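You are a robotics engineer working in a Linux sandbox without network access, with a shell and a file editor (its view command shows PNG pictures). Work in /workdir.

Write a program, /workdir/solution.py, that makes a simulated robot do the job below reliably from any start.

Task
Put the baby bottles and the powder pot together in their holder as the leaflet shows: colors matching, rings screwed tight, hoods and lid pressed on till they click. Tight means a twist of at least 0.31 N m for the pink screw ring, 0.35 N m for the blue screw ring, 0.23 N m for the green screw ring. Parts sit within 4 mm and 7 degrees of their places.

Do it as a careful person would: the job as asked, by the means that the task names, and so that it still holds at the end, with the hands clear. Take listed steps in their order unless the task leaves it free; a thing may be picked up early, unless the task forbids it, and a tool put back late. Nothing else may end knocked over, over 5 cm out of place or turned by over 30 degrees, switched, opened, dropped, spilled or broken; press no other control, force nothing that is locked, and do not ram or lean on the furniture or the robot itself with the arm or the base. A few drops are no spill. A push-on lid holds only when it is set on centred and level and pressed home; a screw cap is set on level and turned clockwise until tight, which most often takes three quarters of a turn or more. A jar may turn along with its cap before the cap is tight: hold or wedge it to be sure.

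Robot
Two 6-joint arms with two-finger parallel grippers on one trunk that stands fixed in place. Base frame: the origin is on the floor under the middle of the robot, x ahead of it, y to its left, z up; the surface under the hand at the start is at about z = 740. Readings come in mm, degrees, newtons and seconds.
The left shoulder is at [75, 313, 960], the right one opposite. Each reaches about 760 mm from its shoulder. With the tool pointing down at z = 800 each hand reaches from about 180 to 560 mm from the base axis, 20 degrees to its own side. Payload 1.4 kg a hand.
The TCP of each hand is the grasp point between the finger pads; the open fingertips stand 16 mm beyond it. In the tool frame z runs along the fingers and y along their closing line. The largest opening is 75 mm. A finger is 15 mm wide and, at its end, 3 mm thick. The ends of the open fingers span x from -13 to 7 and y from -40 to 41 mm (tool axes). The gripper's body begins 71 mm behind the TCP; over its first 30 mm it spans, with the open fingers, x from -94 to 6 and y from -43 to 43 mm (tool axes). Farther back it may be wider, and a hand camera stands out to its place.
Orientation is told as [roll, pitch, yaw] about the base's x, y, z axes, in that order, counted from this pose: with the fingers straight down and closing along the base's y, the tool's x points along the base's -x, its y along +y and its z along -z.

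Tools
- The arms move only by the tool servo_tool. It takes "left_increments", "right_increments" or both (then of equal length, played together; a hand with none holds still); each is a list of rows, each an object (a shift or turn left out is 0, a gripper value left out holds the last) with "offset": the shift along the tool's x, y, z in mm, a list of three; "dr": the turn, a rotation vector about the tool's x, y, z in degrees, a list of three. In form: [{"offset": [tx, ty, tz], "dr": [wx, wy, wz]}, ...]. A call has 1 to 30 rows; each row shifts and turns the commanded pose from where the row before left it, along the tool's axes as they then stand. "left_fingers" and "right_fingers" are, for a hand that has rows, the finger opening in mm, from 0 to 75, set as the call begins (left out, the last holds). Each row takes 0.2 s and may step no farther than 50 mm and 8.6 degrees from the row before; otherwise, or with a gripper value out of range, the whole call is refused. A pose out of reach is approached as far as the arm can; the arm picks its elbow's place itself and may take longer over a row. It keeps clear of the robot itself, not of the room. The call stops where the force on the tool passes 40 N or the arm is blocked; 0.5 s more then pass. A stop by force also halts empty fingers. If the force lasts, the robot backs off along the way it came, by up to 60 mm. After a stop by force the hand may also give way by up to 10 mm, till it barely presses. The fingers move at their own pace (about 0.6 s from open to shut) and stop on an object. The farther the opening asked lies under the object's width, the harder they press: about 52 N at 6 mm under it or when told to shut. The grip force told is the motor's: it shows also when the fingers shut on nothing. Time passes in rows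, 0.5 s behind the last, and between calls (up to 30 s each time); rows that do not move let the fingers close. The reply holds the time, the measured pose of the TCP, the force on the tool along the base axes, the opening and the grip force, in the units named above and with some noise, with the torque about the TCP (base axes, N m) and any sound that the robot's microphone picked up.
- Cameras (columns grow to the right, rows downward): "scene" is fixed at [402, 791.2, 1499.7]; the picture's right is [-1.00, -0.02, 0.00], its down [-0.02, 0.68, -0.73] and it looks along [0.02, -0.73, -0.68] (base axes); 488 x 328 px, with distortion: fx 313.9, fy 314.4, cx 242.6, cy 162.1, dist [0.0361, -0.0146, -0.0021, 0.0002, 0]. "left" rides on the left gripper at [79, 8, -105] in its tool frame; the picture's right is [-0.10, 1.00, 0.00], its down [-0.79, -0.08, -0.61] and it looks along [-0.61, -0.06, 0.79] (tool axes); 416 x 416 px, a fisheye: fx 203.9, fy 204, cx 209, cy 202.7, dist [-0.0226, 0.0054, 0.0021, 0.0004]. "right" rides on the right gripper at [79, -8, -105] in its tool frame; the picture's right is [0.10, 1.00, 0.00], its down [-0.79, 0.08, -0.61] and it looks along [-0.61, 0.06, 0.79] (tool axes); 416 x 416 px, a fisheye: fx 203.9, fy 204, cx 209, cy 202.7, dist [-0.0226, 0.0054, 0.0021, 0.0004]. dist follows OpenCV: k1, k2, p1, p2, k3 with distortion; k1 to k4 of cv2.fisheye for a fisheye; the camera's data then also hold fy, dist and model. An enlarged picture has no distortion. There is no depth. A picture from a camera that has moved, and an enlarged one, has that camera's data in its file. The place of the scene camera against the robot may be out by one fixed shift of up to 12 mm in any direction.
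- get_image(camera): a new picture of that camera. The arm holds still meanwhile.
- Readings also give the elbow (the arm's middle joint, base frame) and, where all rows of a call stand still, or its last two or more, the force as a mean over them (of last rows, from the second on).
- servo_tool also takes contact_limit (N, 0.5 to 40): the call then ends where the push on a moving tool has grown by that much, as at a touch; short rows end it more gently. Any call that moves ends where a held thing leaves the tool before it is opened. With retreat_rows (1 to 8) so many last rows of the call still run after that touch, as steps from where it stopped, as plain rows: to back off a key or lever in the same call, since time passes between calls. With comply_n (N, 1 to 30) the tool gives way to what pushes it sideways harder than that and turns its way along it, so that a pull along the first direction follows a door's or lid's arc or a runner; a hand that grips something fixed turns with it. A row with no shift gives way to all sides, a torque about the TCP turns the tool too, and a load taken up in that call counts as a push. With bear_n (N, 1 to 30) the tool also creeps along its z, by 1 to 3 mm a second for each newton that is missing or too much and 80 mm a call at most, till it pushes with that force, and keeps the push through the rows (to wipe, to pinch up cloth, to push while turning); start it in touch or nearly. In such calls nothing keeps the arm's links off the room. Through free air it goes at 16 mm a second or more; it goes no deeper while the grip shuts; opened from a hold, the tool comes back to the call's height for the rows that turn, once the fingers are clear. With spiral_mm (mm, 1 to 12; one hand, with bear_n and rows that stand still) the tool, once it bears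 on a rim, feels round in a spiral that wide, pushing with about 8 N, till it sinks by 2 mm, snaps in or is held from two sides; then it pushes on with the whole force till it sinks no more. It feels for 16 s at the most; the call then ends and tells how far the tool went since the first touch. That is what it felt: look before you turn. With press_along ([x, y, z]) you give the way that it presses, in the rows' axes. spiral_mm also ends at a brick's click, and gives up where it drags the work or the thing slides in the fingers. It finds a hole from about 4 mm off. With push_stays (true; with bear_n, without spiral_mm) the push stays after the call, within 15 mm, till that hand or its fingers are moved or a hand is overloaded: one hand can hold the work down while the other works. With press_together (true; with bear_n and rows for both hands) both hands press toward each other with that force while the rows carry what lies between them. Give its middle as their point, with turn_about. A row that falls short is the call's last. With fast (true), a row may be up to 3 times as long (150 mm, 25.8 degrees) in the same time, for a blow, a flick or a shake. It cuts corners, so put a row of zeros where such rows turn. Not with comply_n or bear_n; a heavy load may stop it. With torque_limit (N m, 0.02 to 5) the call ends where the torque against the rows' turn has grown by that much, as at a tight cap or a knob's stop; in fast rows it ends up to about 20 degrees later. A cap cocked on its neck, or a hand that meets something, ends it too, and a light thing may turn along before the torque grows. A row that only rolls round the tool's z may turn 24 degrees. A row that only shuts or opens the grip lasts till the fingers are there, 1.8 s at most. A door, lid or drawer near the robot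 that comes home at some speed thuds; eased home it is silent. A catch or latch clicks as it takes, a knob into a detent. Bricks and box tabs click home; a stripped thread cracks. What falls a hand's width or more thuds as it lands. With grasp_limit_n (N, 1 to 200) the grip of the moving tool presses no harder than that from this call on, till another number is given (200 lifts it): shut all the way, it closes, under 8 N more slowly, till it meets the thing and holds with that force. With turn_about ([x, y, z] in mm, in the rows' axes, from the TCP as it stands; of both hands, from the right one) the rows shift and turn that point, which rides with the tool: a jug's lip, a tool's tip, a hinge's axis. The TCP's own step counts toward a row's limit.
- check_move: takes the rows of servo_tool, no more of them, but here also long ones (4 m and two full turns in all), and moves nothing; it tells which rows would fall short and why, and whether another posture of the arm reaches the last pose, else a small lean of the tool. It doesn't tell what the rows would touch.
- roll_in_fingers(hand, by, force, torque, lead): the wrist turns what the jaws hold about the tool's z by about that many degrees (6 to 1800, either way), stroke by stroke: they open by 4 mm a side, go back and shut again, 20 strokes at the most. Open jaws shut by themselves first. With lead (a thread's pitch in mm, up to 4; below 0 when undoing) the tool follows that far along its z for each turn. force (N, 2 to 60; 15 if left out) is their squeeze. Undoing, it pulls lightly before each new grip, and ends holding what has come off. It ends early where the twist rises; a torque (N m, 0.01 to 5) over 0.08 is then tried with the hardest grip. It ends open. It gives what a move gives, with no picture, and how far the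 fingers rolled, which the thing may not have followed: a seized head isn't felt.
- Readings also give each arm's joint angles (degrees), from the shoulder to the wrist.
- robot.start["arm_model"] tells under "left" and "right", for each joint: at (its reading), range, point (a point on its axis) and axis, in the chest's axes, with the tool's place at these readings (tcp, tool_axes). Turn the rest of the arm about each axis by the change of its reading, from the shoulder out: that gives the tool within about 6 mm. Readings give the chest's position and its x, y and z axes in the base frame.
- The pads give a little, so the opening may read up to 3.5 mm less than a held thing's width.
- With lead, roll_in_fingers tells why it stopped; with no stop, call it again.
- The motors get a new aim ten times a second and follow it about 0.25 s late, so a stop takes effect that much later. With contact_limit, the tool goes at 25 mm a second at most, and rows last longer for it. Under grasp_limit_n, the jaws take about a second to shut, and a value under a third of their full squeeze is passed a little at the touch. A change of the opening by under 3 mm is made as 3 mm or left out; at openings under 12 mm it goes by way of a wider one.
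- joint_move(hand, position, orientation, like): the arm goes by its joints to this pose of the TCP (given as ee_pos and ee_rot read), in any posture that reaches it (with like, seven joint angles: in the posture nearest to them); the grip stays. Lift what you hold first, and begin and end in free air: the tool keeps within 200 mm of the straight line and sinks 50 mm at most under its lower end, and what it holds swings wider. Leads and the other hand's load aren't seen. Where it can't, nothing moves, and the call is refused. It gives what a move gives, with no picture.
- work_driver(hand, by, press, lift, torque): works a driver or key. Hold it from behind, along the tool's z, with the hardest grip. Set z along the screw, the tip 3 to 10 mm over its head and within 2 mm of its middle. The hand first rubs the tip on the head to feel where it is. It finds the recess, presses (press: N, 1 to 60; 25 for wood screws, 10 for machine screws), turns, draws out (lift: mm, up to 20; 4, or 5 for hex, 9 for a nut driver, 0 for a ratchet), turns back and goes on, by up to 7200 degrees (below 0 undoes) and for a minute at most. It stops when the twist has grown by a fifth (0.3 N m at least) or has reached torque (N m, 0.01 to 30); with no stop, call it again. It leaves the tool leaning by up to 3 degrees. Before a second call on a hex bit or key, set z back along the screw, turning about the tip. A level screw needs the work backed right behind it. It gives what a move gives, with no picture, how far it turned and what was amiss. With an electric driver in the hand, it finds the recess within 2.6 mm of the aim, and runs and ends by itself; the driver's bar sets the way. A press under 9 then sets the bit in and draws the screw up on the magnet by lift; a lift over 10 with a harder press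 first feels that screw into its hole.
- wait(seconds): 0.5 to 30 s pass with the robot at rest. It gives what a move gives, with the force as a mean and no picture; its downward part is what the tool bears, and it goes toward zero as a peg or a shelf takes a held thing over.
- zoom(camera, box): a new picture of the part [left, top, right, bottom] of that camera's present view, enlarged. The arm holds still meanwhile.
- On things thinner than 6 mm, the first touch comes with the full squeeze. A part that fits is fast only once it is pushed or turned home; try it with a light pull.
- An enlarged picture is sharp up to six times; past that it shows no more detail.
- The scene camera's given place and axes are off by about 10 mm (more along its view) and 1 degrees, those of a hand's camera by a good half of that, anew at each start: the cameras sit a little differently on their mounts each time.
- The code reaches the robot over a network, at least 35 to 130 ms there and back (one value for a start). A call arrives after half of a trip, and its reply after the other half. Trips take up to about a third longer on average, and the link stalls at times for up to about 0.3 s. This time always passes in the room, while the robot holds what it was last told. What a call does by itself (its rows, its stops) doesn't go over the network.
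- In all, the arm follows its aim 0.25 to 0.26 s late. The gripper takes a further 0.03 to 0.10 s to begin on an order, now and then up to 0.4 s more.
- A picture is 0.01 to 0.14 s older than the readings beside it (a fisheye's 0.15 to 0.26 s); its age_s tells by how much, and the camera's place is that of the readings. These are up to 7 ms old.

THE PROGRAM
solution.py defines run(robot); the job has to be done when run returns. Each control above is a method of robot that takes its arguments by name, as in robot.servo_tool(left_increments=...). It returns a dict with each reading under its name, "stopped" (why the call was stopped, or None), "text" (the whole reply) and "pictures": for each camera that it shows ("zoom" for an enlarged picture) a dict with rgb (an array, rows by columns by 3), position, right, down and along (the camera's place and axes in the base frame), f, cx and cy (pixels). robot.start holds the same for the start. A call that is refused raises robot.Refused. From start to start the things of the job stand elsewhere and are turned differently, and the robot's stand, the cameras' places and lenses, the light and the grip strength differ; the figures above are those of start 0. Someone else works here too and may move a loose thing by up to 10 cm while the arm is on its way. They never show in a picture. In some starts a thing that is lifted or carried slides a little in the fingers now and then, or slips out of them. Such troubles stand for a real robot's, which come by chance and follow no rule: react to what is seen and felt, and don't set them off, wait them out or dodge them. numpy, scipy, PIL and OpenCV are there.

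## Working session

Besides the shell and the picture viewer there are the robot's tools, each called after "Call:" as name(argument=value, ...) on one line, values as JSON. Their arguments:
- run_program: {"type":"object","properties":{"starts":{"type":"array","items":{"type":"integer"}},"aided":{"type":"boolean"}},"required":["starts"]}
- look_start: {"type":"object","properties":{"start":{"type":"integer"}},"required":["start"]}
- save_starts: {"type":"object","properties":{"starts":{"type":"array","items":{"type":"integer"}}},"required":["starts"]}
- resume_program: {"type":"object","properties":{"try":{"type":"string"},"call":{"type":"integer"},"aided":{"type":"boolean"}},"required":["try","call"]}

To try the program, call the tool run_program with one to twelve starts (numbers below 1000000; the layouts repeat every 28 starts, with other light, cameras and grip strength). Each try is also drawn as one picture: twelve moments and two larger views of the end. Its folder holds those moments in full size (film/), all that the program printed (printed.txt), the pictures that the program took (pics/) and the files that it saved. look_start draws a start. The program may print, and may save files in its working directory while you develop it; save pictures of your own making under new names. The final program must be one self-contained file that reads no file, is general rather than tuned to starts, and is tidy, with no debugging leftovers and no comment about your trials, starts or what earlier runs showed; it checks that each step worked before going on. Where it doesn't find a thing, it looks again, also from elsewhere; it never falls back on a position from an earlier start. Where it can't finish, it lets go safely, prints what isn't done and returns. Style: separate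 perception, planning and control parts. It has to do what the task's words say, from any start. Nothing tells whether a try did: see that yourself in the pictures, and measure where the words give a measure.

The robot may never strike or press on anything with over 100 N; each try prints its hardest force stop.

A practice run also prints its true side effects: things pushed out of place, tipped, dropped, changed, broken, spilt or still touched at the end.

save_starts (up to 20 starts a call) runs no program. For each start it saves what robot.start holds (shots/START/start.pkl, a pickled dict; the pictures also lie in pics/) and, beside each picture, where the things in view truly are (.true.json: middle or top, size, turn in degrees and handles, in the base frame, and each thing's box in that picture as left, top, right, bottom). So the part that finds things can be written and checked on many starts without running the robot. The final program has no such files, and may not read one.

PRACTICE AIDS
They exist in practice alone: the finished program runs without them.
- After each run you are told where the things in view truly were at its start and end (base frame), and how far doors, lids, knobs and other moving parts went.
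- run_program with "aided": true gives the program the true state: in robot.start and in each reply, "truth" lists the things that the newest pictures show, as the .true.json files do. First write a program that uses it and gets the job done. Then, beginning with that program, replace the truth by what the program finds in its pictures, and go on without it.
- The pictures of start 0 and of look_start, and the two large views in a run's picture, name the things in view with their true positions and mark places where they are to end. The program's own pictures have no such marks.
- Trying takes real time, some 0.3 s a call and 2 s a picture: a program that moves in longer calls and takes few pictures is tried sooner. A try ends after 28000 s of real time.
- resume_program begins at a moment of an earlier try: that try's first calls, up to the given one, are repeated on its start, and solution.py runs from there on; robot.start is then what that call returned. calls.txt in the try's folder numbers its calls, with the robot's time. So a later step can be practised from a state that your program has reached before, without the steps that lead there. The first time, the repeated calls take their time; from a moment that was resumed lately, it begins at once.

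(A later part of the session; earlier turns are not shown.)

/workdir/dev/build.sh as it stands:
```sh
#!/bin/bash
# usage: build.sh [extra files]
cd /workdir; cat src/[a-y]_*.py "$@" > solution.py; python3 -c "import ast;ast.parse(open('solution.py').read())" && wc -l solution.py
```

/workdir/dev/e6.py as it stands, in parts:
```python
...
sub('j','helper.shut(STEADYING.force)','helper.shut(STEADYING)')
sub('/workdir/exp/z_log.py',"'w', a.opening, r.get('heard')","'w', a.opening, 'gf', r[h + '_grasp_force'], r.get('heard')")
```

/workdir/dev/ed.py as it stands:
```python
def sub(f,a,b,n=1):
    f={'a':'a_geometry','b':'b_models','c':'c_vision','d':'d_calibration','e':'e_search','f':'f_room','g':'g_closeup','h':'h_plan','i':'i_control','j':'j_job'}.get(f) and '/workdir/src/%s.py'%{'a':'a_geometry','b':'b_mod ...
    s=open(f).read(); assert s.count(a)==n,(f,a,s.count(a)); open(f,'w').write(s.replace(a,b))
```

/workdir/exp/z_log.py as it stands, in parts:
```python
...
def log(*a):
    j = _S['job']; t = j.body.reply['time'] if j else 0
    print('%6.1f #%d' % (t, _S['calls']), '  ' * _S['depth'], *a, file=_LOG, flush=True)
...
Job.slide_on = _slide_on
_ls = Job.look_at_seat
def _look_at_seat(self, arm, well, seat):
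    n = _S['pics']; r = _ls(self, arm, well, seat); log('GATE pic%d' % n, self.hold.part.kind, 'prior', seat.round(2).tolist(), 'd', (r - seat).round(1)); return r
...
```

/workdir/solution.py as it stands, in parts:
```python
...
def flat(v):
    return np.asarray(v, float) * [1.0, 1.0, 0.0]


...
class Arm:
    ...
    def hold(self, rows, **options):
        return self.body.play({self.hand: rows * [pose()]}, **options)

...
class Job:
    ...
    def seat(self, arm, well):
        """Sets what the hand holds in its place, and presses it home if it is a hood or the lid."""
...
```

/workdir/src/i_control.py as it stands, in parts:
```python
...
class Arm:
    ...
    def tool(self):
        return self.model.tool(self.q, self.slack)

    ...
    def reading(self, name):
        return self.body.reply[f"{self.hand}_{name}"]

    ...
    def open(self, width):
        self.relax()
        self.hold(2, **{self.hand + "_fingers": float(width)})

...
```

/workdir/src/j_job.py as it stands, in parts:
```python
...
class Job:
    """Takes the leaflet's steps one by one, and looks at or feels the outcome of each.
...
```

```bash
cd /workdir; sed -n 1,261p src/b_models.py
```

```text
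# =============================================================================
# Models of the parts and of the gripper
# =============================================================================

def box(xs, ys, zs):
    return list(itertools.product(xs, ys, zs))


def along(corners, spacing):
    """Points about evenly spread along a polyline, with its direction at each."""
    corners = np.asarray(corners, float)
    points, tangents = [], []
    for a, b in zip(corners, corners[1:]):
        count = max(1, int(round(length(b - a) / spacing)))
        points.append(a + np.outer((np.arange(count) + 0.5) / count, b - a))
        tangents.append(np.tile(unit(b - a), (count, 1)))
    return np.vstack(points), np.vstack(tangents)


class Shape:
    """A body of revolution. Its profile runs (radius, height) from the bottom, round the outside.

    painted lists the profile's segments that bear the part's colour (all, if left out), faint those on which it
    only shows from close by. The largest patch of that colour has its middle at the height mark and shows an area
    of about patch mm2; vivid tells how saturated it looks. bulk is the profile of what else must not be touched.
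    soft is the width at which a part is gripped that gives in the fingers.
    """
    HALO = 50
    SWELL = 1.012   # colours bleed, so that a part looks a little wider than it is

    def __init__(self, profile, patch, mark, painted=None, faint=(), centre=None, bulk=(), vivid=1.0, soft=0.0):
        self.profile = np.array(profile, float) * [self.SWELL, 1.0]
        self.start, self.end = self.profile[:-1], self.profile[1:]
        step = unit(self.end - self.start)
        self.normal = np.c_[step[:, 1], -step[:, 0]]
        count = len(self.start)
        self.painted = np.isin(np.arange(count), range(count) if painted is None else painted)
        self.faint = np.isin(np.arange(count), faint)
        self.radius, self.height = self.profile.max(0)
        self.middle, self.span = self.height / 2 * Z, np.hypot(self.radius, self.height / 2)
        self.patch, self.mark, self.vivid, self.soft = patch, mark * Z, vivid, soft
        self.centre = (self.height / 2 if centre is None else centre) * Z
        rim = np.vstack([along(line, 0.5)[0] for line in (profile, bulk) if len(line)])
        widths = np.full(int(self.height) + 2 * self.HALO, -1.0)
        np.maximum.at(widths, np.round(rim[:, 1]).astype(int) + self.HALO, rim[:, 0])
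        self.reach = widths.max()
        self.distances = ndimage.distance_transform_edt(np.arange(self.reach + self.HALO) > widths[:, None] + 0.5)
        levels = np.flatnonzero(widths >= 0)
        levels = np.unique(np.r_[levels[::15], levels[-1], np.flatnonzero(widths == self.reach)[[0, -1]]])
        self.skin = np.vstack([widths[z] * direction(np.arange(0, 360, 30)) + (z - self.HALO) * Z for z in levels])

    def distance(self, points):
        """About how far points in the shape's own frame lie from it."""
        z, r = points[..., 2] + self.HALO + 0.5, np.hypot(points[..., 0], points[..., 1]) + 0.5
        near_z, near_r = np.clip(z, 0, len(self.distances) - 1), np.minimum(r, self.distances.shape[1] - 1)
        return self.distances[near_z.astype(int), near_r.astype(int)] + np.maximum(np.abs(z - near_z), r - near_r)

    def hit(self, eye, rays):
        """For each ray from the eye: its multiple at the first hit (inf if none) and the segment."""
        (r0, z0), (r1, z1) = self.start.T, self.end.T
        level = z0 == z1
        slope = (r1 - r0) / np.where(level, 1.0, z1 - z0)
        rise = np.where(np.abs(rays[:, 2:]) < 1e-9, 1e-9, rays[:, 2:])
        at_eye = r0 + slope * (eye[2] - z0)
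        a = np.sum(rays[:, :2] ** 2, 1)[:, None] - (slope * rise) ** 2
        b = (rays[:, :2] @ eye[:2])[:, None] - slope * rise * at_eye
        c = eye[:2] @ eye[:2] - at_eye ** 2
        root = np.sqrt(np.where(b * b - a * c >= 0, b * b - a * c, np.nan))
        a = np.where(np.abs(a) < 1e-12, 1e-12, a)
        t = np.stack([(-b - root) / a, (-b + root) / a])
        z = eye[2] + t * rise
        t = np.where((t > 0) & ((z - z0) * (z - z1) <= 0), t, np.inf).min(0)
        plane = (z0 - eye[2]) / rise
        r = np.hypot(eye[0] + plane * rays[:, :1], eye[1] + plane * rays[:, 1:2])
        t = np.where(level, np.where((plane > 0) & ((r - r0) * (r - r1) <= 0), plane, np.inf), t)
        return t.min(1), t.argmin(1)

    def edges(self, eye, spacing):
        """Points and tangents of the rims and outlines that may show from the eye."""
        points, tangents = [], []
        for i in range(1, len(self.start)):
            r, z = self.profile[i]
            before, after = self.normal[i - 1], self.normal[i]
            ring = direction(np.linspace(0, 360, int(np.clip(6.3 * r / spacing, 8, 90)), endpoint=False))
            rim = r * ring + z * Z
            sight = eye - rim
            faces = [n[0] * np.sum(ring * sight, 1) + n[1] * sight[:, 2] > 0 for n in (before, after)]
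            marked = before @ after < 0.75 or self.painted[i - 1] != self.painted[i]
            shows = (faces[0] != faces[1]) | (faces[0] & marked)
            points.append(rim[shows])
            tangents.append(np.cross(Z, ring[shows]))
        for a, b, n in zip(self.start, self.end, self.normal):
            if n[0] < 0.05:
                continue
            cosine = (n[0] * a[0] + n[1] * (a[1] - eye[2])) / (n[0] * max(length(eye[:2]), 1e-6))
            count = int(min(length(b - a) / spacing, 30))
            if abs(cosine) < 1 and count:
                r, z = (a + np.outer((np.arange(count) + 0.5) / count, b - a)).T
                for sign in (-1, 1):
                    out = direction(heading(eye) + sign * np.degrees(np.arccos(cosine)))
                    points.append(np.outer(r, out) + np.outer(z, Z))
                    tangents.append(np.tile(unit((b - a)[0] * out + (b - a)[1] * Z), (count, 1)))
        return np.vstack(points), np.vstack(tangents)


# A feeder is a bottle with its vent, teat and ring on, once the ring is screwed down.
SHAPES = {
    "bottle": Shape([(0, 0), (24.4, 0), (25.9, 1.5), (25.9, 11.5), (26.1, 18.5), (26, 70.2), (26.1, 81.7),
                     (26, 85.5), (17.9, 98), (17.9, 112), (15.9, 112), (15.9, 98), (0, 98)],
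                    560, 76, painted=[3, 5], centre=80, bulk=[(26, 0), (26, 92)], vivid=0.6),
    "pot": Shape([(0, 0), (24.5, 0), (26, 1.5), (26, 52), (21.8, 52), (21.8, 61), (18.6, 61), (18.6, 52),
                  (0, 52)], 3200, 32, centre=50),
    "vent": Shape([(0, 0), (2.5, 0.6), (3.9, 3.3), (3.9, 79.3), (11.1, 79.3), (14.1, 85), (17, 85), (17, 90),
                   (8.55, 90), (8.55, 98.2), (7.2, 100.2), (0, 100.2)], 1050, 72, centre=87.5),
    "teat": Shape([(0, 0), (17.5, 0), (17.5, 2.5), (13.4, 2.5), (13.4, 12), (12.4, 15.7), (10, 19.5), (7, 23),
                   (5.5, 27), (5.1, 28.5), (5.6, 31.5), (3.5, 36), (0, 36)],
                  700, 11, painted=range(3, 12), faint=range(3), centre=8, soft=27.1),
    "ring": Shape([(19, 0), (26, 0), (26, 13.3), (21.9, 13.3), (21.9, 21.5), (14.3, 21.5), (14.3, 13.3),
                   (19, 13.3), (19, 0)], 1900, 11, centre=15),
    "feeder": Shape([(0, 0), (24.4, 0), (25.9, 1.5), (25.9, 11.5), (26.1, 18.5), (26, 70.2), (26.1, 81.7), (26, 85.5),
                     (17.9, 98), (17.9, 101.3), (26, 101.3), (26, 114.6), (21.9, 114.6), (21.9, 122.8), (13.4, 122.8),
                     (13.4, 129), (10, 136.5), (5.5, 144), (5.6, 148.5), (3.5, 153), (0, 153)],
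                    1500, 112, painted=[3, 5, 9, 10, 11, 12, 13], centre=108, bulk=[(26, 0), (26, 110)], vivid=0.7),
    "hood": Shape([(0, 0), (26, 0), (25.4, 41), (23, 43), (12, 44.5), (0, 45)], 3000, 23, centre=30, soft=51.4),
    "lid": Shape([(0, 0), (26, 0), (26, 11), (25, 12), (0, 12)], 2200, 6),
    "well": Shape([(27.2, 0), (32, 0), (32, 26), (30, 26), (27.2, 23.5), (27.2, 0)], 2200, 13, centre=20,
                  bulk=[(50, -8), (50, 0)]),
}
PLATE = 8.0
TEAT_RIM = 2.5
WELL_PITCH = 80.0
WELL_ORDER = ("pink", "blue", "green", "yellow")
WELL_OFFSETS = WELL_PITCH * (np.arange(4) - 1.5)
BOTTLE_COLOURS = WELL_ORDER[:3]
# The leaflet's order, and how high over its well's floor each part ends.
SEATS = {"pot": 0.0, "bottle": 0.0, "vent": 27.0, "teat": 117.0, "feeder": 0.0, "ring": 101.3, "lid": 52.0,
         "hood": 114.6}
STEPS = list(SEATS)
STACKS = {**dict.fromkeys(BOTTLE_COLOURS, ("bottle", "vent", "teat", "ring", "hood")), "yellow": ("pot", "lid")}
OWN_COLOURS = {"pot": "cream", "vent": "teal", "teat": "amber"}


def kit(stacks):
    """The kind and colour of each part that the stacks are made of."""
    return [(kind, OWN_COLOURS.get(kind, colour)) for colour, kinds in stacks.items() for kind in ("well", *kinds)]


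KIT = kit(STACKS)


@dataclass(eq=False)
class Part:
    """A thing of the set. Its pose's z runs along its axis; well is the one that it sits in, once it does."""
    kind: str
    colour: str
    pose: np.ndarray
    well: "Part" = None

    @property
    def shape(self):
        return SHAPES[self.kind]

    @property
    def foot(self):
        return self.pose[:3, 3]

    @property
    def centre(self):
        return apply(self.pose, self.shape.centre)

    @property
    def axis(self):
        return self.pose[:3, 2]

    @property
    def skin(self):
        return apply(self.pose, self.shape.skin)

    @property
    def name(self):
        return f"{self.colour} {self.kind}"

    @property
    def loose(self):
        return self.kind != "well" and self.well is None

    @property
    def frame(self):
        """The pose with its y level, and upright if it nearly is. A well keeps its x along the holder."""
        if self.axis[2] > 0.97:
            return pose(self.centre - self.shape.centre, about(2, heading(self.pose[:3, 0]) * (self.kind == "well")))
        return pose(self.foot, about(2, heading(self.axis)) @ about(1, angle_between(self.axis, Z)))

    def at(self, place, fixed=False):
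        """A copy at another pose; a fixed one doesn't count as loose."""
        return Part(self.kind, self.colour, place, self.well or (self if fixed else None))

    def seated(self, well):
        return Part(self.kind, self.colour, pose(well.foot + SEATS[self.kind] * Z), well)


class Block:
    """A convex body, given by its corners."""

    def __init__(self, corners):
        self.middle = np.mean(corners, 0)
        self.span = length(corners - self.middle).max()
        self.planes = np.unique(ConvexHull(corners).equations.round(6), axis=0)

    def hit(self, eye, rays):
        toward = rays @ self.planes[:, :3].T
        t = -(self.planes[:, :3] @ eye + self.planes[:, 3]) / np.where(np.abs(toward) < 1e-9, 1e-9, toward)
        enter, leave = np.where(toward < 0, t, -np.inf).max(1), np.where(toward >= 0, t, np.inf).min(1)
        return np.where((enter < leave) & (enter > 0), enter, np.inf), np.zeros(len(rays), int)


# One finger in tool axes, with y counted outward from its pad. The edges are those that its camera sees.
FINGER_EDGES = ([(-45.3, 1.9, -30), (-35.1, 1.2, -19), (-25, 0.5, -8), (-17.8, 0, 0), (-13.4, 0, 5), (-7.9, 0, 12)],
                [(7.5, 0.5, 13), (7.5, 2, 13)],
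                [(7.5, 2.5, 11), (7.7, 3.5, 4), (7.4, 5, -3), (7.4, 6.7, -13), (8.3, 12, -28), (8.2, 18.3, -43)])
FINGER_PIECES = (box([-8, 8], [-0.3, 3], [14]) + box([-30, 8], [-0.3, 7.2], [-13]),
                 box([-30, 8], [0, 7.2], [-13]) + box([-96, 9], [1, 28], [-58, -72]) + box([-96], [1, 12], [-46]))
PALM = (Block(box([-96, 10], [-48, 48], [-103, -62])), Block(box([-75, -12], [-32, 32], [-230, -100])))
FINGERTIP = 15.0
WIDEST = 75.0


def finger_points(points, opening):
    """Points of one finger as they lie on both fingers at an opening."""
    shifted_out = np.asarray(points, float) + opening / 2 * Y
    return np.vstack([shifted_out, shifted_out * [1, -1, 1]])


def gripper_blocks(opening):
    pieces = [half for piece in FINGER_PIECES for half in np.split(finger_points(piece, opening), 2)]
    return [Block(piece) for piece in pieces] + list(PALM)


# Sections of a finger as (z, lowest x, thickness).
FINGER_SECTIONS = ((FINGERTIP, -7, 2.5), (7, -12, 3), (-2, -19, 5), (-11, -28, 6.5), (-20, -36, 9), (-30, -45, 12),
                   (-35, -62, 14), (-40, -79, 17), (-46, -96, 20), (-58, -96, 28))


def body_distance(points):
    """About how far points lie from the robot's mast, from its deck and from the bases of its arms."""
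    x, y, z = np.moveaxis(points, -1, 0)
    deck, base = np.stack([x - 176, z - 854]), np.stack([np.hypot(x - 60, np.abs(y) - 300) - 72, z - 1000])
    return np.min([x - 110] + [np.hypot(*np.maximum(d, 0)) + np.minimum(d.max(0), 0) for d in (deck, base)], 0)


def gripper_balls(hand, opening):
    """Middles (tool axes) and radii of balls that together stand for the fingers, palm, wrist and camera."""
    finger = [(x, y, z) for z, low, thickness in FINGER_SECTIONS
              for x in np.linspace(low, 8, int((8 - low) / 13) + 2) for y in (0, thickness)]
    palm = box(np.linspace(-86, 0, 6), np.linspace(-38, 38, 5), [-72, -93])
    wrist = box([-44], [0], [-125, -166, -200])
    camera = [(x, 8 * SIDE[hand], -126) for x in (15, 35, 55)] + [(82, 8 * SIDE[hand], -122)]
    radii = 2 * len(finger) * [0] + len(palm) * [11] + len(wrist) * [38] + [14, 14, 14, 18]
    return np.vstack([finger_points(finger, opening), palm, wrist, camera]), np.array(radii, float)
```

```bash
cd /workdir; python3 - <<'E'
s=open('exp/z_log.py').read()
add='''_ror = Job.rest_on_rim
def _rest_on_rim(arm, place, depth):
    z0 = arm.tool[2, 3]; r = _ror(arm, place, depth); log('REST asked %.1f went %.1f datum %+.1f F' % (depth, z0 - arm.tool[2, 3], (r - place)[2, 3]), arm.reading('ft_force'), 'foot z %.1f' % r[2, 3]); return r
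Job.rest_on_rim = staticmethod(_rest_on_rim)
'''
s=s.replace("_ls = Job.look_at_seat\n",add+"_ls = Job.look_at_seat\n")
open('exp/z_log.py','w').write(s)
E
dev/build.sh exp/z_log.py exp/zz.py exp/z_teat2.py
```

```text
3028 solution.py
```

Call:
run_program(starts=[44,68], aided=true)

```text
start 44: the program ran to its end; ended at 1878 s after 1281 calls; force stops 0; side effects: bb teat1 on the floor; picture: runs/058_start44/film.png
truly, at the start (base frame, mm): bottle holder middle [534.0, -80.0, 757.0], turned -90.0 degrees; pink baby bottle middle [380.0, -58.0, 796.0], turned -110.0 degrees; vent tube middle [324.0, -417.0, 752.0], turned -157.0 degrees; rubber teat middle [513.0, -472.0, 758.0], turned -149.0 degrees; blue baby bottle middle [466.0, 290.0, 796.0], turned -177.0 degrees; vent tube middle [597.0, -311.0, 800.0], turned 91.0 degrees; rubber teat middle [381.0, -188.0, 758.0], turned 62.0 degrees; green baby bottle middle [674.0, 238.0, 796.0], turned 66.0 degrees; vent tube middle [352.0, -362.0, 752.0], turned 54.0 degrees; rubber teat middle [399.0, -434.0, 758.0], turned -132.0 degrees; milk powder pot middle [419.0, 193.0, 770.0], turned 57.0 degrees; pink screw ring middle [504.0, -336.0, 751.0], turned -143.0 degrees; pink bottle hood middle [544.0, 377.0, 762.0], turned 90.0 degrees; blue screw ring middle [742.0, -351.0, 751.0], turned 175.0 degrees; blue bottle hood middle [436.0, 388.0, 762.0], turned -63.0 degrees; green screw ring middle [625.0, -74.0, 751.0], turned 110.0 degrees
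truly, at the end (base frame, mm): bottle holder middle [340.0, -2.0, 757.0], turned -90.0 degrees; pink baby bottle middle [341.0, 119.0, 804.0], turned -112.0 degrees; vent tube middle [340.0, -42.0, 825.0], turned -146.0 degrees; rubber teat middle [340.0, -42.0, 883.0], turned -151.0 degrees; blue baby bottle middle [341.0, 39.0, 804.0], turned 180.0 degrees; vent tube middle [341.0, 39.0, 825.0], turned 94.0 degrees; rubber teat middle [421.0, 183.0, 11.0], turned -33.0 degrees; green baby bottle middle [340.0, -42.0, 804.0], turned 113.0 degrees; vent tube middle [341.0, 120.0, 825.0], turned 87.0 degrees; rubber teat middle [341.0, 40.0, 883.0], turned 161.0 degrees; milk powder pot middle [340.0, -123.0, 779.0], turned 32.0 degrees; pink screw ring middle [504.0, -336.0, 751.0], turned -143.0 degrees; pink bottle hood middle [544.0, 377.0, 762.0], turned 90.0 degrees; blue screw ring middle [742.0, -351.0, 751.0], turned 175.0 degrees; blue bottle hood middle [436.0, 388.0, 762.0], turned -63.0 degrees; green screw ring middle [625.0, -74.0, 751.0], turned 110.0 degrees
green bottle: it is not where it was seen before
amber teat: it does not sit right

start 68: the program ran to its end; ended at 1904 s after 1283 calls; force stops 0; side effects: none; picture: runs/058_start68/film.png
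truly, at the start (base frame, mm): bottle holder middle [564.0, -160.0, 757.0], turned 84.0 degrees; pink baby bottle middle [563.0, 102.0, 796.0], turned -119.0 degrees; vent tube middle [405.0, -366.0, 752.0], turned 27.0 degrees; rubber teat middle [501.0, -434.0, 758.0], turned 115.0 degrees; blue baby bottle middle [429.0, -9.0, 796.0], turned 0.0 degrees; vent tube middle [630.0, -460.0, 756.0], turned 51.0 degrees; rubber teat middle [320.0, -540.0, 758.0], turned 15.0 degrees; green baby bottle middle [604.0, 280.0, 796.0], turned -110.0 degrees; vent tube middle [678.0, -389.0, 752.0], turned -157.0 degrees; rubber teat middle [463.0, -184.0, 758.0], turned 177.0 degrees; milk powder pot middle [472.0, 100.0, 770.0], turned -48.0 degrees; pink screw ring middle [306.0, -340.0, 751.0], turned -44.0 degrees; pink bottle hood middle [427.0, 215.0, 762.0], turned 136.0 degrees; blue screw ring middle [399.0, -110.0, 751.0], turned -48.0 degrees; blue bottle hood middle [356.0, 71.0, 762.0], turned -30.0 degrees; green screw ring middle [399.0, -489.0, 751.0], turned 124.0 degrees
truly, at the end (base frame, mm): bottle holder middle [358.0, 18.0, 757.0], turned 89.0 degrees; pink baby bottle middle [356.0, -101.0, 804.0], turned -117.0 degrees; vent tube middle [358.0, -23.0, 825.0], turned 73.0 degrees; rubber teat middle [355.0, -102.0, 883.0], turned 156.0 degrees; blue baby bottle middle [358.0, -22.0, 804.0], turned 1.0 degrees; vent tube middle [355.0, -102.0, 825.0], turned 80.0 degrees; rubber teat middle [358.0, -23.0, 883.0], turned -140.0 degrees; green baby bottle middle [357.0, 57.0, 804.0], turned -117.0 degrees; vent tube middle [356.0, 57.0, 825.0], turned 128.0 degrees; rubber teat middle [356.0, 56.0, 883.0], turned -77.0 degrees; milk powder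 pot middle [358.0, 138.0, 779.0], turned -48.0 degrees; pink screw ring middle [306.0, -340.0, 751.0], turned -44.0 degrees; pink bottle hood middle [427.0, 215.0, 762.0], turned 136.0 degrees; blue screw ring middle [445.0, -307.0, 751.0], turned -48.0 degrees; blue bottle hood middle [377.0, -240.0, 762.0], turned -26.0 degrees; green screw ring middle [399.0, -489.0, 751.0], turned 124.0 degrees
```

```bash
cd /workdir; for s in 44 68; do echo == $s; grep -E "SLIDE|ASIDE|MISHAP|REST" runs/058_start$s/log.txt | sed -E 's/ +/ /g' | cut -c1-170; done
```

```text
== 44
 292.3 #184 MISHAP it is not where it was seen before
 547.8 #342 REST asked 11.0 went 6.7 datum +0.6 F [-1.8, 0.4, 1.0] foot z 742.1
 555.2 #348 ASIDE 0
 568.2 #359 REST asked 10.4 went 4.2 datum -4.2 F [0.1, -1.6, 1.3] foot z 869.1
 570.7 #361 SLIDE True z 7.4 3.2 lean -8 q3 56 w 26.2 26.4 gf 11.3 | d[-1 0] tilt 3/0 z869 | d[1 0] tilt 0/0 z865
 587.4 #373 REST asked 11.0 went 7.1 datum +0.8 F [0.3, 0.4, 0.9] foot z 742.5
 597.3 #381 ASIDE 0
 611.7 #393 REST asked 9.4 went 4.5 datum -4.3 F [0.7, 0.2, 2.3] foot z 868.5
 613.9 #395 SLIDE True z 6.4 2.1 lean 0 q3 67 w 26.2 26.2 gf 11.2 | d[0 0] tilt 0/0 z869 | d[-1 0] tilt 0/0 z865
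 636.8 #411 REST asked 11.0 went 6.5 datum +2.2 F [-0.9, 0.7, 0.3] foot z 744.2
 647.4 #419 ASIDE 0
 663.4 #432 REST asked 8.3 went 3.5 datum -3.5 F [0.8, 0.0, 1.6] foot z 868.1
 665.4 #434 SLIDE True z 5.3 1.8 lean 0 q3 76 w 26.0 26.0 gf 11.3 | d[ 1 -1] tilt 1/0 z868 | d[1 1] tilt 1/1 z865
 767.5 #495 REST asked 11.0 went 5.9 datum -1.6 F [-0.5, -0.6, 0.7] foot z 735.7
 776.6 #503 ASIDE 0
 795.2 #517 REST asked 5.2 went 1.1 datum -1.3 F [-0.4, 0.9, 1.8] foot z 869.0
 798.0 #519 SLIDE True z 2.2 0.9 lean 1 q3 87 w 26.6 26.8 gf 12.0 | d[ 1 -1] tilt 1/0 z865 | d[0 0] tilt 0/0 z865
 818.4 #535 REST asked 11.0 went 9.4 datum -3.3 F [0.1, -0.3, 0.0] foot z 730.4
 826.8 #543 ASIDE 0
 851.1 #561 REST asked 12.5 went 9.0 datum -9.0 F [1.2, -0.8, 3.7] foot z 867.2
 853.1 #563 SLIDE True z 9.5 0.5 lean 1 q3 102 w 23.8 24.3 gf 4.8 | d[ 4 -1] tilt 8/0 z869 | d[ 1 -1] tilt 1/1 z865
 874.0 #577 REST asked 11.0 went 7.1 datum +1.3 F [0.9, -0.4, -0.4] foot z 743.3
 879.8 #583 ASIDE 0
 895.3 #596 REST asked 16.2 went 10.3 datum -10.5 F [-0.4, -0.2, 2.5] foot z 868.0
 897.3 #598 SLIDE True z 13.2 2.7 lean 1 q3 78 w 23.2 26.4 gf 11.3 | d[-4 3] tilt 2/0 z874 | d[1 1] tilt 0/0 z865
1014.3 #667 REST asked 11.0 went 4.8 datum -1.8 F [-0.5, -0.1, 1.7] foot z 735.5
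1021.3 #673 ASIDE 1.5
1036.6 #686 REST asked 6.9 went 0.7 datum -0.7 F [0.2, -0.9, 3.3] foot z 869.2
1038.6 #688 SLIDE True z 3.9 3.2 lean 0 q3 86 w 26.8 26.8 gf 11.4 | d[ 1 -1] tilt 1/1 z865 | d[1 0] tilt 1/1 z865
1057.2 #701 REST asked 11.0 went 8.7 datum -4.2 F [-0.2, 0.3, -0.1] foot z 731.8
1066.5 #709 ASIDE -1.5
1089.9 #727 REST asked 11.1 went 7.5 datum -7.5 F [0.0, 0.7, 3.2] foot z 866.8
1092.1 #729 SLIDE True z 8.1 0.6 lean 1 q3 105 w 24.1 24.3 gf 5.7 | d[ 2 -1] tilt 2/0 z870 | d[ 2 -1] tilt 0/0 z865
1116.1 #745 REST asked 11.0 went 5.0 datum +1.4 F [-1.1, -0.5, -0.1] foot z 743.5
1124.2 #753 ASIDE 1.5
1135.0 #763 REST asked 13.7 went 7.7 datum -7.7 F [-1.5, -1.0, 1.4] foot z 868.1
1137.0 #765 SLIDE True z 10.7 3.0 lean 0 q3 78 w 22.0 26.4 gf 11.4 | d[ 0 -3] tilt 1/0 z873 | d[0 0] tilt 0/0 z865
1242.2 #828 REST asked 11.0 went 6.9 datum -1.9 F [0.9, 0.2, 0.8] foot z 735.7
1248.6 #834 ASIDE 0
1269.2 #850 REST asked 14.1 went 10.5 datum -10.6 F [1.1, -0.3, 2.4] foot z 869.1
1271.9 #852 SLIDE True z 11.1 0.4 lean 0 q3 86 w 22.2 26.4 gf 11.8 | d[ 0 -4] tilt 0/0 z875 | d[ 1 -1] tilt 0/0 z865
1287.4 #864 REST asked 11.0 went 8.6 datum -2.7 F [-0.5, -0.6, 0.9] foot z 732.3
1293.8 #870 ASIDE 0
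1316.0 #889 REST asked 10.4 went 8.2 datum -8.3 F [0.0, 0.6, 2.1] foot z 867.7
1318.2 #891 SLIDE True z 7.4 -0.8 lean 0 q3 102 w 22.0 26.4 gf 12.4 | d[ 0 -2] tilt 1/0 z872 | d[ 0 -1] tilt 0/0 z865
1339.2 #905 REST asked 11.0 went 6.1 datum +0.9 F [0.1, 0.1, 0.9] foot z 743.4
1345.0 #911 ASIDE 0
1355.9 #921 REST asked 13.3 went 7.7 datum -7.7 F [1.3, 0.1, 0.6] foot z 868.1
1358.1 #923 SLIDE True z 10.3 2.6 lean 0 q3 79 w 22.6 26.2 gf 12.6 | d[0 2] tilt 0/0 z873 | d[0 1] tilt 0/0 z865
1458.8 #982 REST asked 11.0 went 7.1 datum -2.6 F [-1.2, -0.3, 0.6] foot z 735.3
1467.7 #990 ASIDE 2.5
1483.3 #1002 REST asked 10.0 went 4.4 datum -4.1 F [0.5, 0.2, 1.1] foot z 869.1
1485.3 #1004 SLIDE True z 7.0 2.9 lean 0 q3 87 w 26.2 26.4 gf 12.0 | d[ 1 -1] tilt 1/1 z868 | d[ 0 -1] tilt 0/0 z865
1505.3 #1018 REST asked 11.0 went 8.8 datum -3.8 F [-1.2, 0.3, 1.5] foot z 732.1
1514.9 #1026 ASIDE -2.5
1535.3 #1042 REST asked 12.1 went 8.1 datum -8.1 F [-0.4, -1.0, 3.5] foot z 867.2
1537.3 #1044 SLIDE True z 9.1 1.0 lean 2 q3 104 w 22.6 26.8 gf 11.8 | d[-1 -2] tilt 1/0 z872 | d[1 0] tilt 1/1 z865
1558.2 #1058 REST asked 11.0 went 4.4 datum +1.8 F [0.6, 0.2, -0.1] foot z 743.5
1564.2 #1064 ASIDE 2.5
1580.1 #1077 REST asked 9.7 went 3.7 datum -3.8 F [-1.9, -1.2, 0.9] foot z 868.1
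1582.8 #1079 SLIDE True z 6.7 2.9 lean -1 q3 78 w 26.4 26.8 gf 11.1 | d[1 0] tilt 1/0 z868 | d[1 0] tilt 0/0 z865
1686.7 #1141 REST asked 11.0 went 8.3 datum -2.5 F [0.4, -0.2, 0.2] foot z 735.6
1695.2 #1149 ASIDE 3.5
1719.5 #1167 REST asked 13.2 went 3.7 datum -3.8 F [-0.5, -0.3, 2.4] foot z 875.1
1721.5 #1169 SLIDE True z 10.2 6.4 lean -1 q3 86 w 23.0 26.2 gf 10.5 | d[ 5 -2] tilt 4/0 z873 | d[18 -2] tilt 32/0 z859
1724.2 #1172 MISHAP it does not sit right
1724.2 #1172 MISHAP it does not sit right
1799.3 #1218 REST asked 11.0 went 8.8 datum -4.8 F [-0.5, 0.0, 0.4] foot z 728.6
1807.8 #1226 ASIDE -3.5
1820.4 #1237 REST asked 12.7 went 8.0 datum -8.0 F [-0.9, 0.5, 2.4] foot z 868.8
1823.1 #1239 SLIDE True z 9.7 1.8 lean 2 q3 88 w 22.4 26.2 gf 11.0 | d[-1 -3] tilt 0/0 z872 | d[ 1 -1] tilt 1/1 z865
1849.0 #1256 REST asked 11.0 went 5.9 datum +1.2 F [-2.9, -1.6, 0.2] foot z 743.6
1858.1 #1264 ASIDE 0
1872.7 #1276 REST asked 13.1 went 7.8 datum -7.6 F [-0.7, -0.1, 1.0] foot z 868.4
1874.5 #1278 SLIDE True z 10.1 2.5 lean 0 q3 76 w 22.0 26.2 gf 11.5 | d[0 3] tilt 1/0 z873 | d[-1 1] tilt 1/1 z865
== 68
 596.0 #358 REST asked 11.0 went 6.0 datum +1.1 F [-1.1, 1.1, 2.1] foot z 742.7
 605.5 #364 ASIDE 0
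 624.2 #379 REST asked 12.4 went 8.9 datum -8.8 F [0.7, 0.4, 1.0] foot z 865.9
 626.2 #381 SLIDE True z 9.4 0.7 lean -5 q3 62 w 22.2 24.3 gf 9.9 | d[ 1 -3] tilt 1/0 z874 | d[ 0 -1] tilt 1/1 z865
 648.8 #395 REST asked 11.0 went 2.8 datum +2.1 F [-0.4, -0.9, 0.7] foot z 742.1
 656.5 #401 ASIDE 0
 670.3 #413 REST asked 13.2 went 8.7 datum -8.5 F [-0.8, -1.6, 2.3] foot z 865.4
 672.8 #415 SLIDE True z 10.2 1.8 lean 4 q3 90 w 22.8 25.6 gf 11.6 | d[-1 2] tilt 0/0 z873 | d[ 1 -1] tilt 0/0 z865
 690.1 #428 REST asked 11.0 went 6.9 datum +1.9 F [-1.6, 1.7, 1.2] foot z 743.9
 700.2 #436 ASIDE 0
 715.5 #448 REST asked 8.2 went 4.1 datum -4.0 F [0.5, -0.2, 1.3] foot z 866.1
 717.5 #450 SLIDE True z 5.2 1.2 lean -4 q3 83 w 26.2 26.2 gf 11.0 | d[0 0] tilt 0/0 z869 | d[0 0] tilt 0/0 z865
 828.7 #517 REST asked 11.0 went 6.9 datum -0.7 F [-0.1, 0.4, 2.2] foot z 738.6
 837.1 #525 ASIDE 0
 850.1 #537 REST asked 10.3 went 7.8 datum -7.7 F [-0.2, -0.4, 2.0] foot z 866.4
 852.1 #539 SLIDE True z 7.3 -0.4 lean 0 q3 79 w 22.4 26.2 gf 12.6 | d[-1 -2] tilt 0/0 z873 | d[0 0] tilt 0/0 z865
 874.7 #554 REST asked 11.0 went 4.9 datum +1.0 F [1.4, -0.2, 0.2] foot z 743.9
 881.6 #560 ASIDE 0
 895.1 #571 REST asked 6.9 went 2.9 datum -3.0 F [-0.6, -0.7, 0.4] foot z 865.8
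 897.1 #573 SLIDE True z 3.9 0.9 lean 0 q3 74 w 26.2 26.2 gf 11.7 | d[1 1] tilt 0/0 z868 | d[1 1] tilt 0/0 z865
 914.4 #586 REST asked 11.0 went 5.0 datum +2.2 F [-1.4, 0.3, 0.2] foot z 747.2
 922.8 #594 ASIDE 0
 937.3 #606 REST asked 15.4 went 12.6 datum -12.8 F [-0.6, -0.4, 1.1] foot z 866.5
 939.5 #608 SLIDE True z 12.4 -0.4 lean 2 q3 98 w 22.6 26.6 gf 11.6 | d[-1 -3] tilt 0/0 z875 | d[0 0] tilt 0/0 z865
1038.5 #668 REST asked 11.0 went 6.8 datum -0.1 F [0.2, 0.7, -0.2] foot z 738.5
1047.2 #676 ASIDE 1.5
1067.4 #692 REST asked 10.9 went 8.3 datum -8.1 F [-1.2, 1.7, 0.8] foot z 866.0
1069.4 #694 SLIDE True z 7.9 -0.2 lean 2 q3 82 w 22.6 26.4 gf 11.5 | d[ 1 -2] tilt 1/0 z873 | d[1 0] tilt 0/0 z865
1096.9 #713 REST asked 11.0 went 7.6 datum +2.5 F [3.0, -1.4, -0.3] foot z 742.6
1107.7 #721 ASIDE -1.5
1122.7 #733 REST asked 15.4 went 8.7 datum -9.4 F [-1.3, 0.2, 2.9] foot z 866.9
1124.7 #735 SLIDE True z 12.4 3.0 lean 0 q3 71 w 22.6 26.2 gf 11.8 | d[-4 0] tilt 8/1 z869 | d[1 1] tilt 1/0 z865
1149.9 #750 REST asked 11.0 went 4.5 datum +0.7 F [2.1, 1.3, 0.8] foot z 743.8
1158.0 #758 ASIDE 1.5
1179.3 #774 REST asked 7.6 went 2.3 datum -2.2 F [-0.6, -0.3, 3.4] foot z 865.6
1181.5 #776 SLIDE True z 4.6 2.3 lean 1 q3 89 w 26.2 24.3 gf 7.9 | d[0 0] tilt 1/0 z866 | d[1 0] tilt 1/1 z865
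1288.4 #840 REST asked 11.0 went 7.1 datum -0.4 F [-0.1, 0.0, 0.5] foot z 738.7
1295.1 #846 ASIDE 0
1310.4 #859 REST asked 10.3 went 7.7 datum -7.8 F [-2.0, -0.2, 1.4] foot z 866.1
1312.6 #861 SLIDE True z 7.3 -0.5 lean 3 q3 82 w 22.4 26.2 gf 11.4 | d[1 0] tilt 1/0 z872 | d[0 1] tilt 0/0 z865
1338.3 #879 REST asked 11.0 went 6.5 datum -0.4 F [-3.6, 2.4, 0.8] foot z 740.3
1349.2 #887 ASIDE 0
1365.7 #900 REST asked 12.3 went 9.6 datum -9.2 F [1.4, -0.7, 0.7] foot z 866.7
1367.6 #902 SLIDE True z 9.3 0.1 lean 1 q3 69 w 21.1 26.6 gf 12.0 | d[ 0 -6] tilt 1/0 z875 | d[0 0] tilt 0/0 z865
1393.2 #919 REST asked 11.0 went 6.6 datum +1.0 F [-2.8, -0.8, 1.6] foot z 744.0
1399.2 #925 ASIDE 0
1411.9 #936 REST asked 15.4 went 9.8 datum -9.6 F [-0.3, -0.3, 2.6] foot z 865.8
1413.9 #938 SLIDE True z 12.4 2.8 lean 1 q3 87 w 22.2 23.8 gf 8.3 | d[-2 1] tilt 1/0 z875 | d[1 1] tilt 1/1 z865
1517.6 #999 REST asked 11.0 went 6.3 datum -0.2 F [-0.1, 0.9, 1.0] foot z 738.7
1526.2 #1007 ASIDE 2.5
1541.7 #1020 REST asked 10.9 went 8.4 datum -8.1 F [-0.4, 0.6, 0.4] foot z 866.6
1543.9 #1022 SLIDE True z 7.9 -0.3 lean 2 q3 83 w 22.6 26.4 gf 11.8 | d[ 3 -1] tilt 1/0 z873 | d[1 1] tilt 1/1 z865
1564.7 #1036 REST asked 11.0 went 7.3 datum +0.4 F [-2.3, -1.7, 0.0] foot z 743.5
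1572.7 #1044 ASIDE -2.5
1584.7 #1055 REST asked 14.2 went 10.0 datum -10.0 F [0.0, 0.5, 1.6] foot z 865.8
1586.9 #1057 SLIDE True z 11.2 1.2 lean 3 q3 88 w 22.6 26.2 gf 11.2 | d[-3 -3] tilt 0/0 z875 | d[ 1 -1] tilt 0/0 z865
1610.3 #1072 REST asked 11.0 went 3.8 datum +0.4 F [-1.6, 1.0, 0.9] foot z 740.8
1621.3 #1080 ASIDE 2.5
1645.9 #1098 REST asked 15.5 went 0.2 datum -0.2 F [-1.3, 1.5, 4.0] foot z 876.6
1648.1 #1100 SLIDE False z 12.5 12.2 lean -1 q3 68 w 22.6 23.0 gf 4.9 | d[ 1 -6] tilt 1/0 z875 | d[ 1 -6] tilt 2/0 z875
1650.8 #1105 ASIDE 0.0
1665.5 #1117 REST asked 11.9 went 6.7 datum -5.8 F [-0.4, -0.4, 3.3] foot z 867.0
1667.7 #1119 SLIDE True z 8.9 3.1 lean -1 q3 70 w 25.3 26.6 gf 11.4 | d[-1 -1] tilt 3/0 z869 | d[ 1 -1] tilt 0/0 z865
1766.5 #1178 REST asked 11.0 went 7.1 datum +0.4 F [0.5, 0.4, 0.8] foot z 738.9
1775.2 #1186 ASIDE 3.5
1789.4 #1198 REST asked 11.3 went 7.6 datum -7.8 F [-0.2, -0.5, 0.6] foot z 866.3
1791.4 #1200 SLIDE True z 8.3 0.5 lean 2 q3 80 w 22.4 26.0 gf 11.2 | d[1 0] tilt 2/0 z872 | d[0 1] tilt 0/0 z865
1822.8 #1220 REST asked 11.0 went 3.8 datum +0.5 F [0.2, 1.4, -0.6] foot z 743.6
1828.7 #1226 ASIDE -3.5
1846.6 #1241 REST asked 15.4 went 9.7 datum -9.8 F [0.6, 0.3, 1.3] foot z 866.2
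1848.4 #1243 SLIDE True z 12.4 2.6 lean 6 q3 91 w 22.6 31.4 gf 7.8 | d[-5 0] tilt 1/0 z875 | d[-1 2] tilt 8/0 z864
1872.7 #1258 REST asked 11.0 went 7.4 datum +0.5 F [1.1, -0.5, 1.4] foot z 740.8
1880.2 #1264 ASIDE 0
1898.0 #1278 REST asked 11.9 went 7.3 datum -7.3 F [-0.1, 0.0, 1.3] foot z 867.2
1900.7 #1280 SLIDE True z 8.9 1.6 lean 0 q3 68 w 22.4 26.2 gf 11.2 | d[-1 1] tilt 1/0 z872 | d[-1 -1] tilt 1/1 z865
```

```bash
cd /workdir/dev; PYTHONPATH=. python3 - <<'E'
from ed import sub
sub('j', '''        Tells if it is on the knob; it can't be squeezed flat then. If it is not, the fingers have it again.
''', '''        Tells if it is on the knob; it sits low then, and can't be squeezed flat. If not, the fingers have it again.
''')
sub('j', '''        return arm.opening > hold.handling.width + 1.2
''', '''        return place[2, 3] < seat[2] - 3 or arm.opening > hold.handling.width + 1.2
''')
E
cd ..; dev/build.sh; awk 'length > 120 {print FILENAME": "FNR": "length}' src/*.py; python3 -m pyflakes solution.py 2>&1 | head; head -30 solution.py
```

```text
2804 solution.py
src/e_search.py: 75: 121
src/e_search.py: 101: 122
src/h_plan.py: 293: 125
src/h_plan.py: 324: 122
src/h_plan.py: 494: 122
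python3.13: No module named pyflakes
"""Assembles a baby bottle set in its holder with two soft-jointed arms.

Sections: geometry, models, perception, planning, control and the job itself.
Lengths are in mm, angles in degrees, poses are 4 x 4 matrices in the base frame.
"""
import itertools
from collections import Counter
from contextlib import suppress
from dataclasses import dataclass, replace

import cv2
import numpy as np
from scipy import ndimage
from scipy.linalg import block_diag
from scipy.optimize import least_squares
from scipy.spatial import ConvexHull
from scipy.spatial.transform import Rotation

# =============================================================================
# Geometry
# =============================================================================

X, Y, Z = np.eye(3)
TABLE = 740.0
SIDE = {"left": 1, "right": -1}
DOWN = np.diag([-1.0, 1.0, -1.0])

UPPER_ARM = 264.0
FOREARM = np.array([245.0, 0.0, 60.0])
WRIST_LINK = 74.0
```

Call:
run_program(starts=[78])

```text
start 78: the program ran to its end; ended at 1652 s after 953 calls; force stops 0; side effects: none; picture: runs/059_start78/film.png
truly, at the start (base frame, mm): bottle holder middle [484.0, -130.0, 757.0], turned -90.0 degrees; pink baby bottle middle [371.0, 84.0, 796.0], turned 84.0 degrees; vent tube middle [516.0, -335.0, 755.0], turned 148.0 degrees; rubber teat middle [475.0, -582.0, 758.0], turned -109.0 degrees; blue baby bottle middle [587.0, -181.0, 796.0], turned 116.0 degrees; vent tube middle [462.0, -481.0, 752.0], turned -137.0 degrees; rubber teat middle [328.0, -417.0, 758.0], turned -46.0 degrees; green baby bottle middle [440.0, 159.0, 796.0], turned 165.0 degrees; vent tube middle [614.0, -403.0, 752.0], turned 139.0 degrees; rubber teat middle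 [308.0, -167.0, 758.0], turned 30.0 degrees; milk powder pot middle [587.0, -81.0, 770.0], turned 123.0 degrees; pink screw ring middle [386.0, -73.0, 751.0], turned -59.0 degrees; pink bottle hood middle [318.0, 356.0, 762.0], turned -135.0 degrees; blue screw ring middle [338.0, -289.0, 751.0], turned -172.0 degrees; blue bottle hood middle [752.0, 145.0, 762.0], turned 129.0 degrees; green screw ring middle [427.0, -349.0, 751.0], turned 117.0 degrees
truly, at the end (base frame, mm): bottle holder middle [306.0, 0.0, 757.0], turned -90.0 degrees; pink baby bottle middle [305.0, 120.0, 804.0], turned 172.0 degrees; blue baby bottle middle [306.0, 41.0, 804.0], turned -98.0 degrees; rubber teat middle [307.0, 42.0, 883.0], turned 104.0 degrees; green baby bottle middle [307.0, -41.0, 804.0], turned -172.0 degrees; milk powder pot middle [305.0, -119.0, 778.0], turned 147.0 degrees; pink screw ring middle [305.0, 120.0, 860.0], turned 149.0 degrees; pink bottle hood middle [305.0, 120.0, 885.0], turned -135.0 degrees; blue screw ring middle [306.0, 41.0, 860.0], turned 94.0 degrees; blue bottle hood middle [306.0, 41.0, 885.0], turned 130.0 degrees; green screw ring middle [307.0, -41.0, 860.0], turned -109.0 degrees; green bottle hood middle [307.0, -41.0, 885.0], turned -71.0 degrees; pot lid middle [305.0, -119.0, 807.0], turned -27.0 degrees; thumb nut middle [359.0, 500.0, 748.0], turned 180.0 degrees; cocoa spray button middle [519.0, 450.0, 952.0], slid to -0.0 (shut 0.0, open 4.0); cocoa spray collar middle [519.0, 450.0, 937.0], turned to 0.0 degrees (shut 0.0, open 35.0)
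truly, parts that move: cocoa spray button slides from 0 (shut) to 4 (open) mm: -0 at the start, -0 to -0 on the way, -0 at the end; cocoa spray collar turns from 0 (shut) to 35 (open) degrees: 0 at the start, 0 to 0 on the way, 0 at the end
holder: it slipped out of the fingers
blue hood: there is no room to put it down
All parts are in their places, tight and clicked.
```

View /workdir/runs/059_start78/film.png

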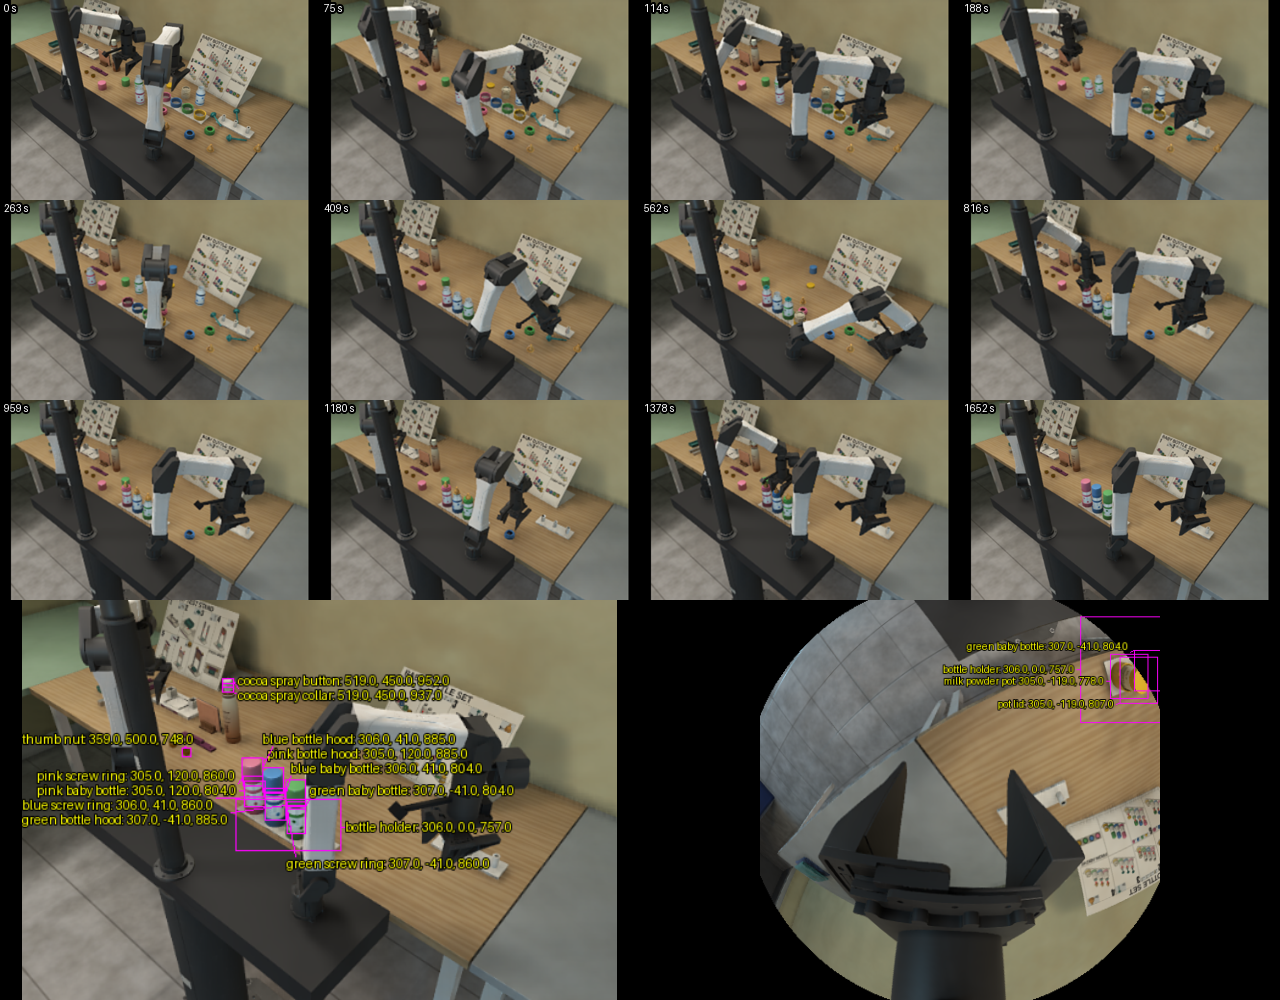

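```bash
cd /workdir; cp solution.py bak/solution_059.py; ls runs/059_start78; cat runs/059_start78/printed.txt; head -5 runs/059_start78/calls.txt | cut -c1-300; df -h /workdir | tail -1; du -sh runs
```

```text
calls.txt
film
film.png
pics
printed.txt
solution.py
holder: it slipped out of the fingers
blue hood: there is no room to put it down
All parts are in their places, tight and clicked.
1 0.8 s joint_move
2 1.6 s joint_move
3 3.6 s servo_tool
4 4.9 s servo_tool
5 5.0 s zoom
/dev/vda        252G   11G   71G  13% /
8.6G	runs
```

```bash
cd /workdir; ls -la --time-style=full-iso runs/059_start78 runs/058_start44 | grep -v state_ | cut -c24-; ls -la --time-style=full-iso runs/059_start78/pics | sed -n '4p;$p' | cut -c24-
```

```text
ent     4096 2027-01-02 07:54:09.624951155 +0000 .
ent     4096 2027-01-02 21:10:50.114698224 +0000 ..
ent    28722 1970-01-01 00:00:00.000000000 +0000 calls.txt
ent     4096 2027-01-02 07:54:09.520951151 +0000 film
ent  1430413 1970-01-01 00:00:00.000000000 +0000 film.png
ent   112471 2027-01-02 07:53:33.204949824 +0000 log.txt
ent 93715687 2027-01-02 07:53:33.128949821 +0000 looks.pkl
ent    32768 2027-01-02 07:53:33.114049945 +0000 pics
ent       83 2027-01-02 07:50:53.240943977 +0000 printed.txt
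ent 20135369 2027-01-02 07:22:00.436880645 +0000 room.pkl
ent   156715 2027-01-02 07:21:02.373593708 +0000 solution.py



ent    4096 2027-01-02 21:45:20.702773903 +0000 .
ent    4096 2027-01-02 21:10:50.114698224 +0000 ..
ent   21068 1970-01-01 00:00:00.000000000 +0000 calls.txt
ent    4096 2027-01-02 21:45:20.278773887 +0000 film
ent 1391695 1970-01-01 00:00:00.000000000 +0000 film.png
ent   20480 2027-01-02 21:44:07.274716067 +0000 pics
ent     131 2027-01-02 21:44:50.406772795 +0000 printed.txt
ent  142192 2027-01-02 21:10:50.121709347 +0000 solution.py
t    272 1970-01-01 00:00:00.000000000 +0000 000_left.json
t 217115 1970-01-01 00:00:00.000000000 +0000 998_zoom.png
```

```bash
cd /workdir; for d in runs/05[2468]_* runs/059*; do echo $d $(stat -c %y $d/solution.py | cut -c12-19) $(stat -c %y $d/room.pkl 2>/dev/null| cut -c12-19) $(stat -c %y $d/printed.txt | cut -c12-19) $(stat -c %y $d/film | cut -c12-19) $(wc -l < $d/calls.txt); done; nproc; free -g | head -2
```

```text
runs/052_start20 03:35:06 03:36:59 04:04:18 04:04:46 762
runs/052_start3 03:35:06 03:36:59 04:12:04 04:12:39 995
runs/052_start4 03:35:06 03:37:04 04:09:20 04:09:50 881
runs/054_start33 04:33:46 04:36:06 05:15:33 05:16:07 891
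runs/054_start35 04:33:45 04:35:55 05:16:55 05:17:29 987
runs/054_start39 04:33:46 04:36:40 05:18:08 05:18:51 999
runs/054_start40 04:33:46 04:36:07 05:08:21 05:08:54 911
runs/056_start43 05:40:39 05:42:29 05:57:09 05:57:34 523
runs/056_start44 05:40:44 05:43:11 06:25:50 06:26:32 1042
runs/056_start67 05:40:44 05:43:45 06:16:20 06:16:51 884
runs/056_start68 05:40:44 05:43:08 06:23:44 06:24:17 958
runs/058_start44 07:21:02 07:22:00 07:50:53 07:54:09 1281
runs/058_start68 07:21:02 07:22:01 07:21:02 07:54:33 1283
runs/059_start78 21:10:50 21:44:50 21:45:20 953
2
               total        used        free      shared  buff/cache   available
Mem:               3           0           3           0           0           3
```

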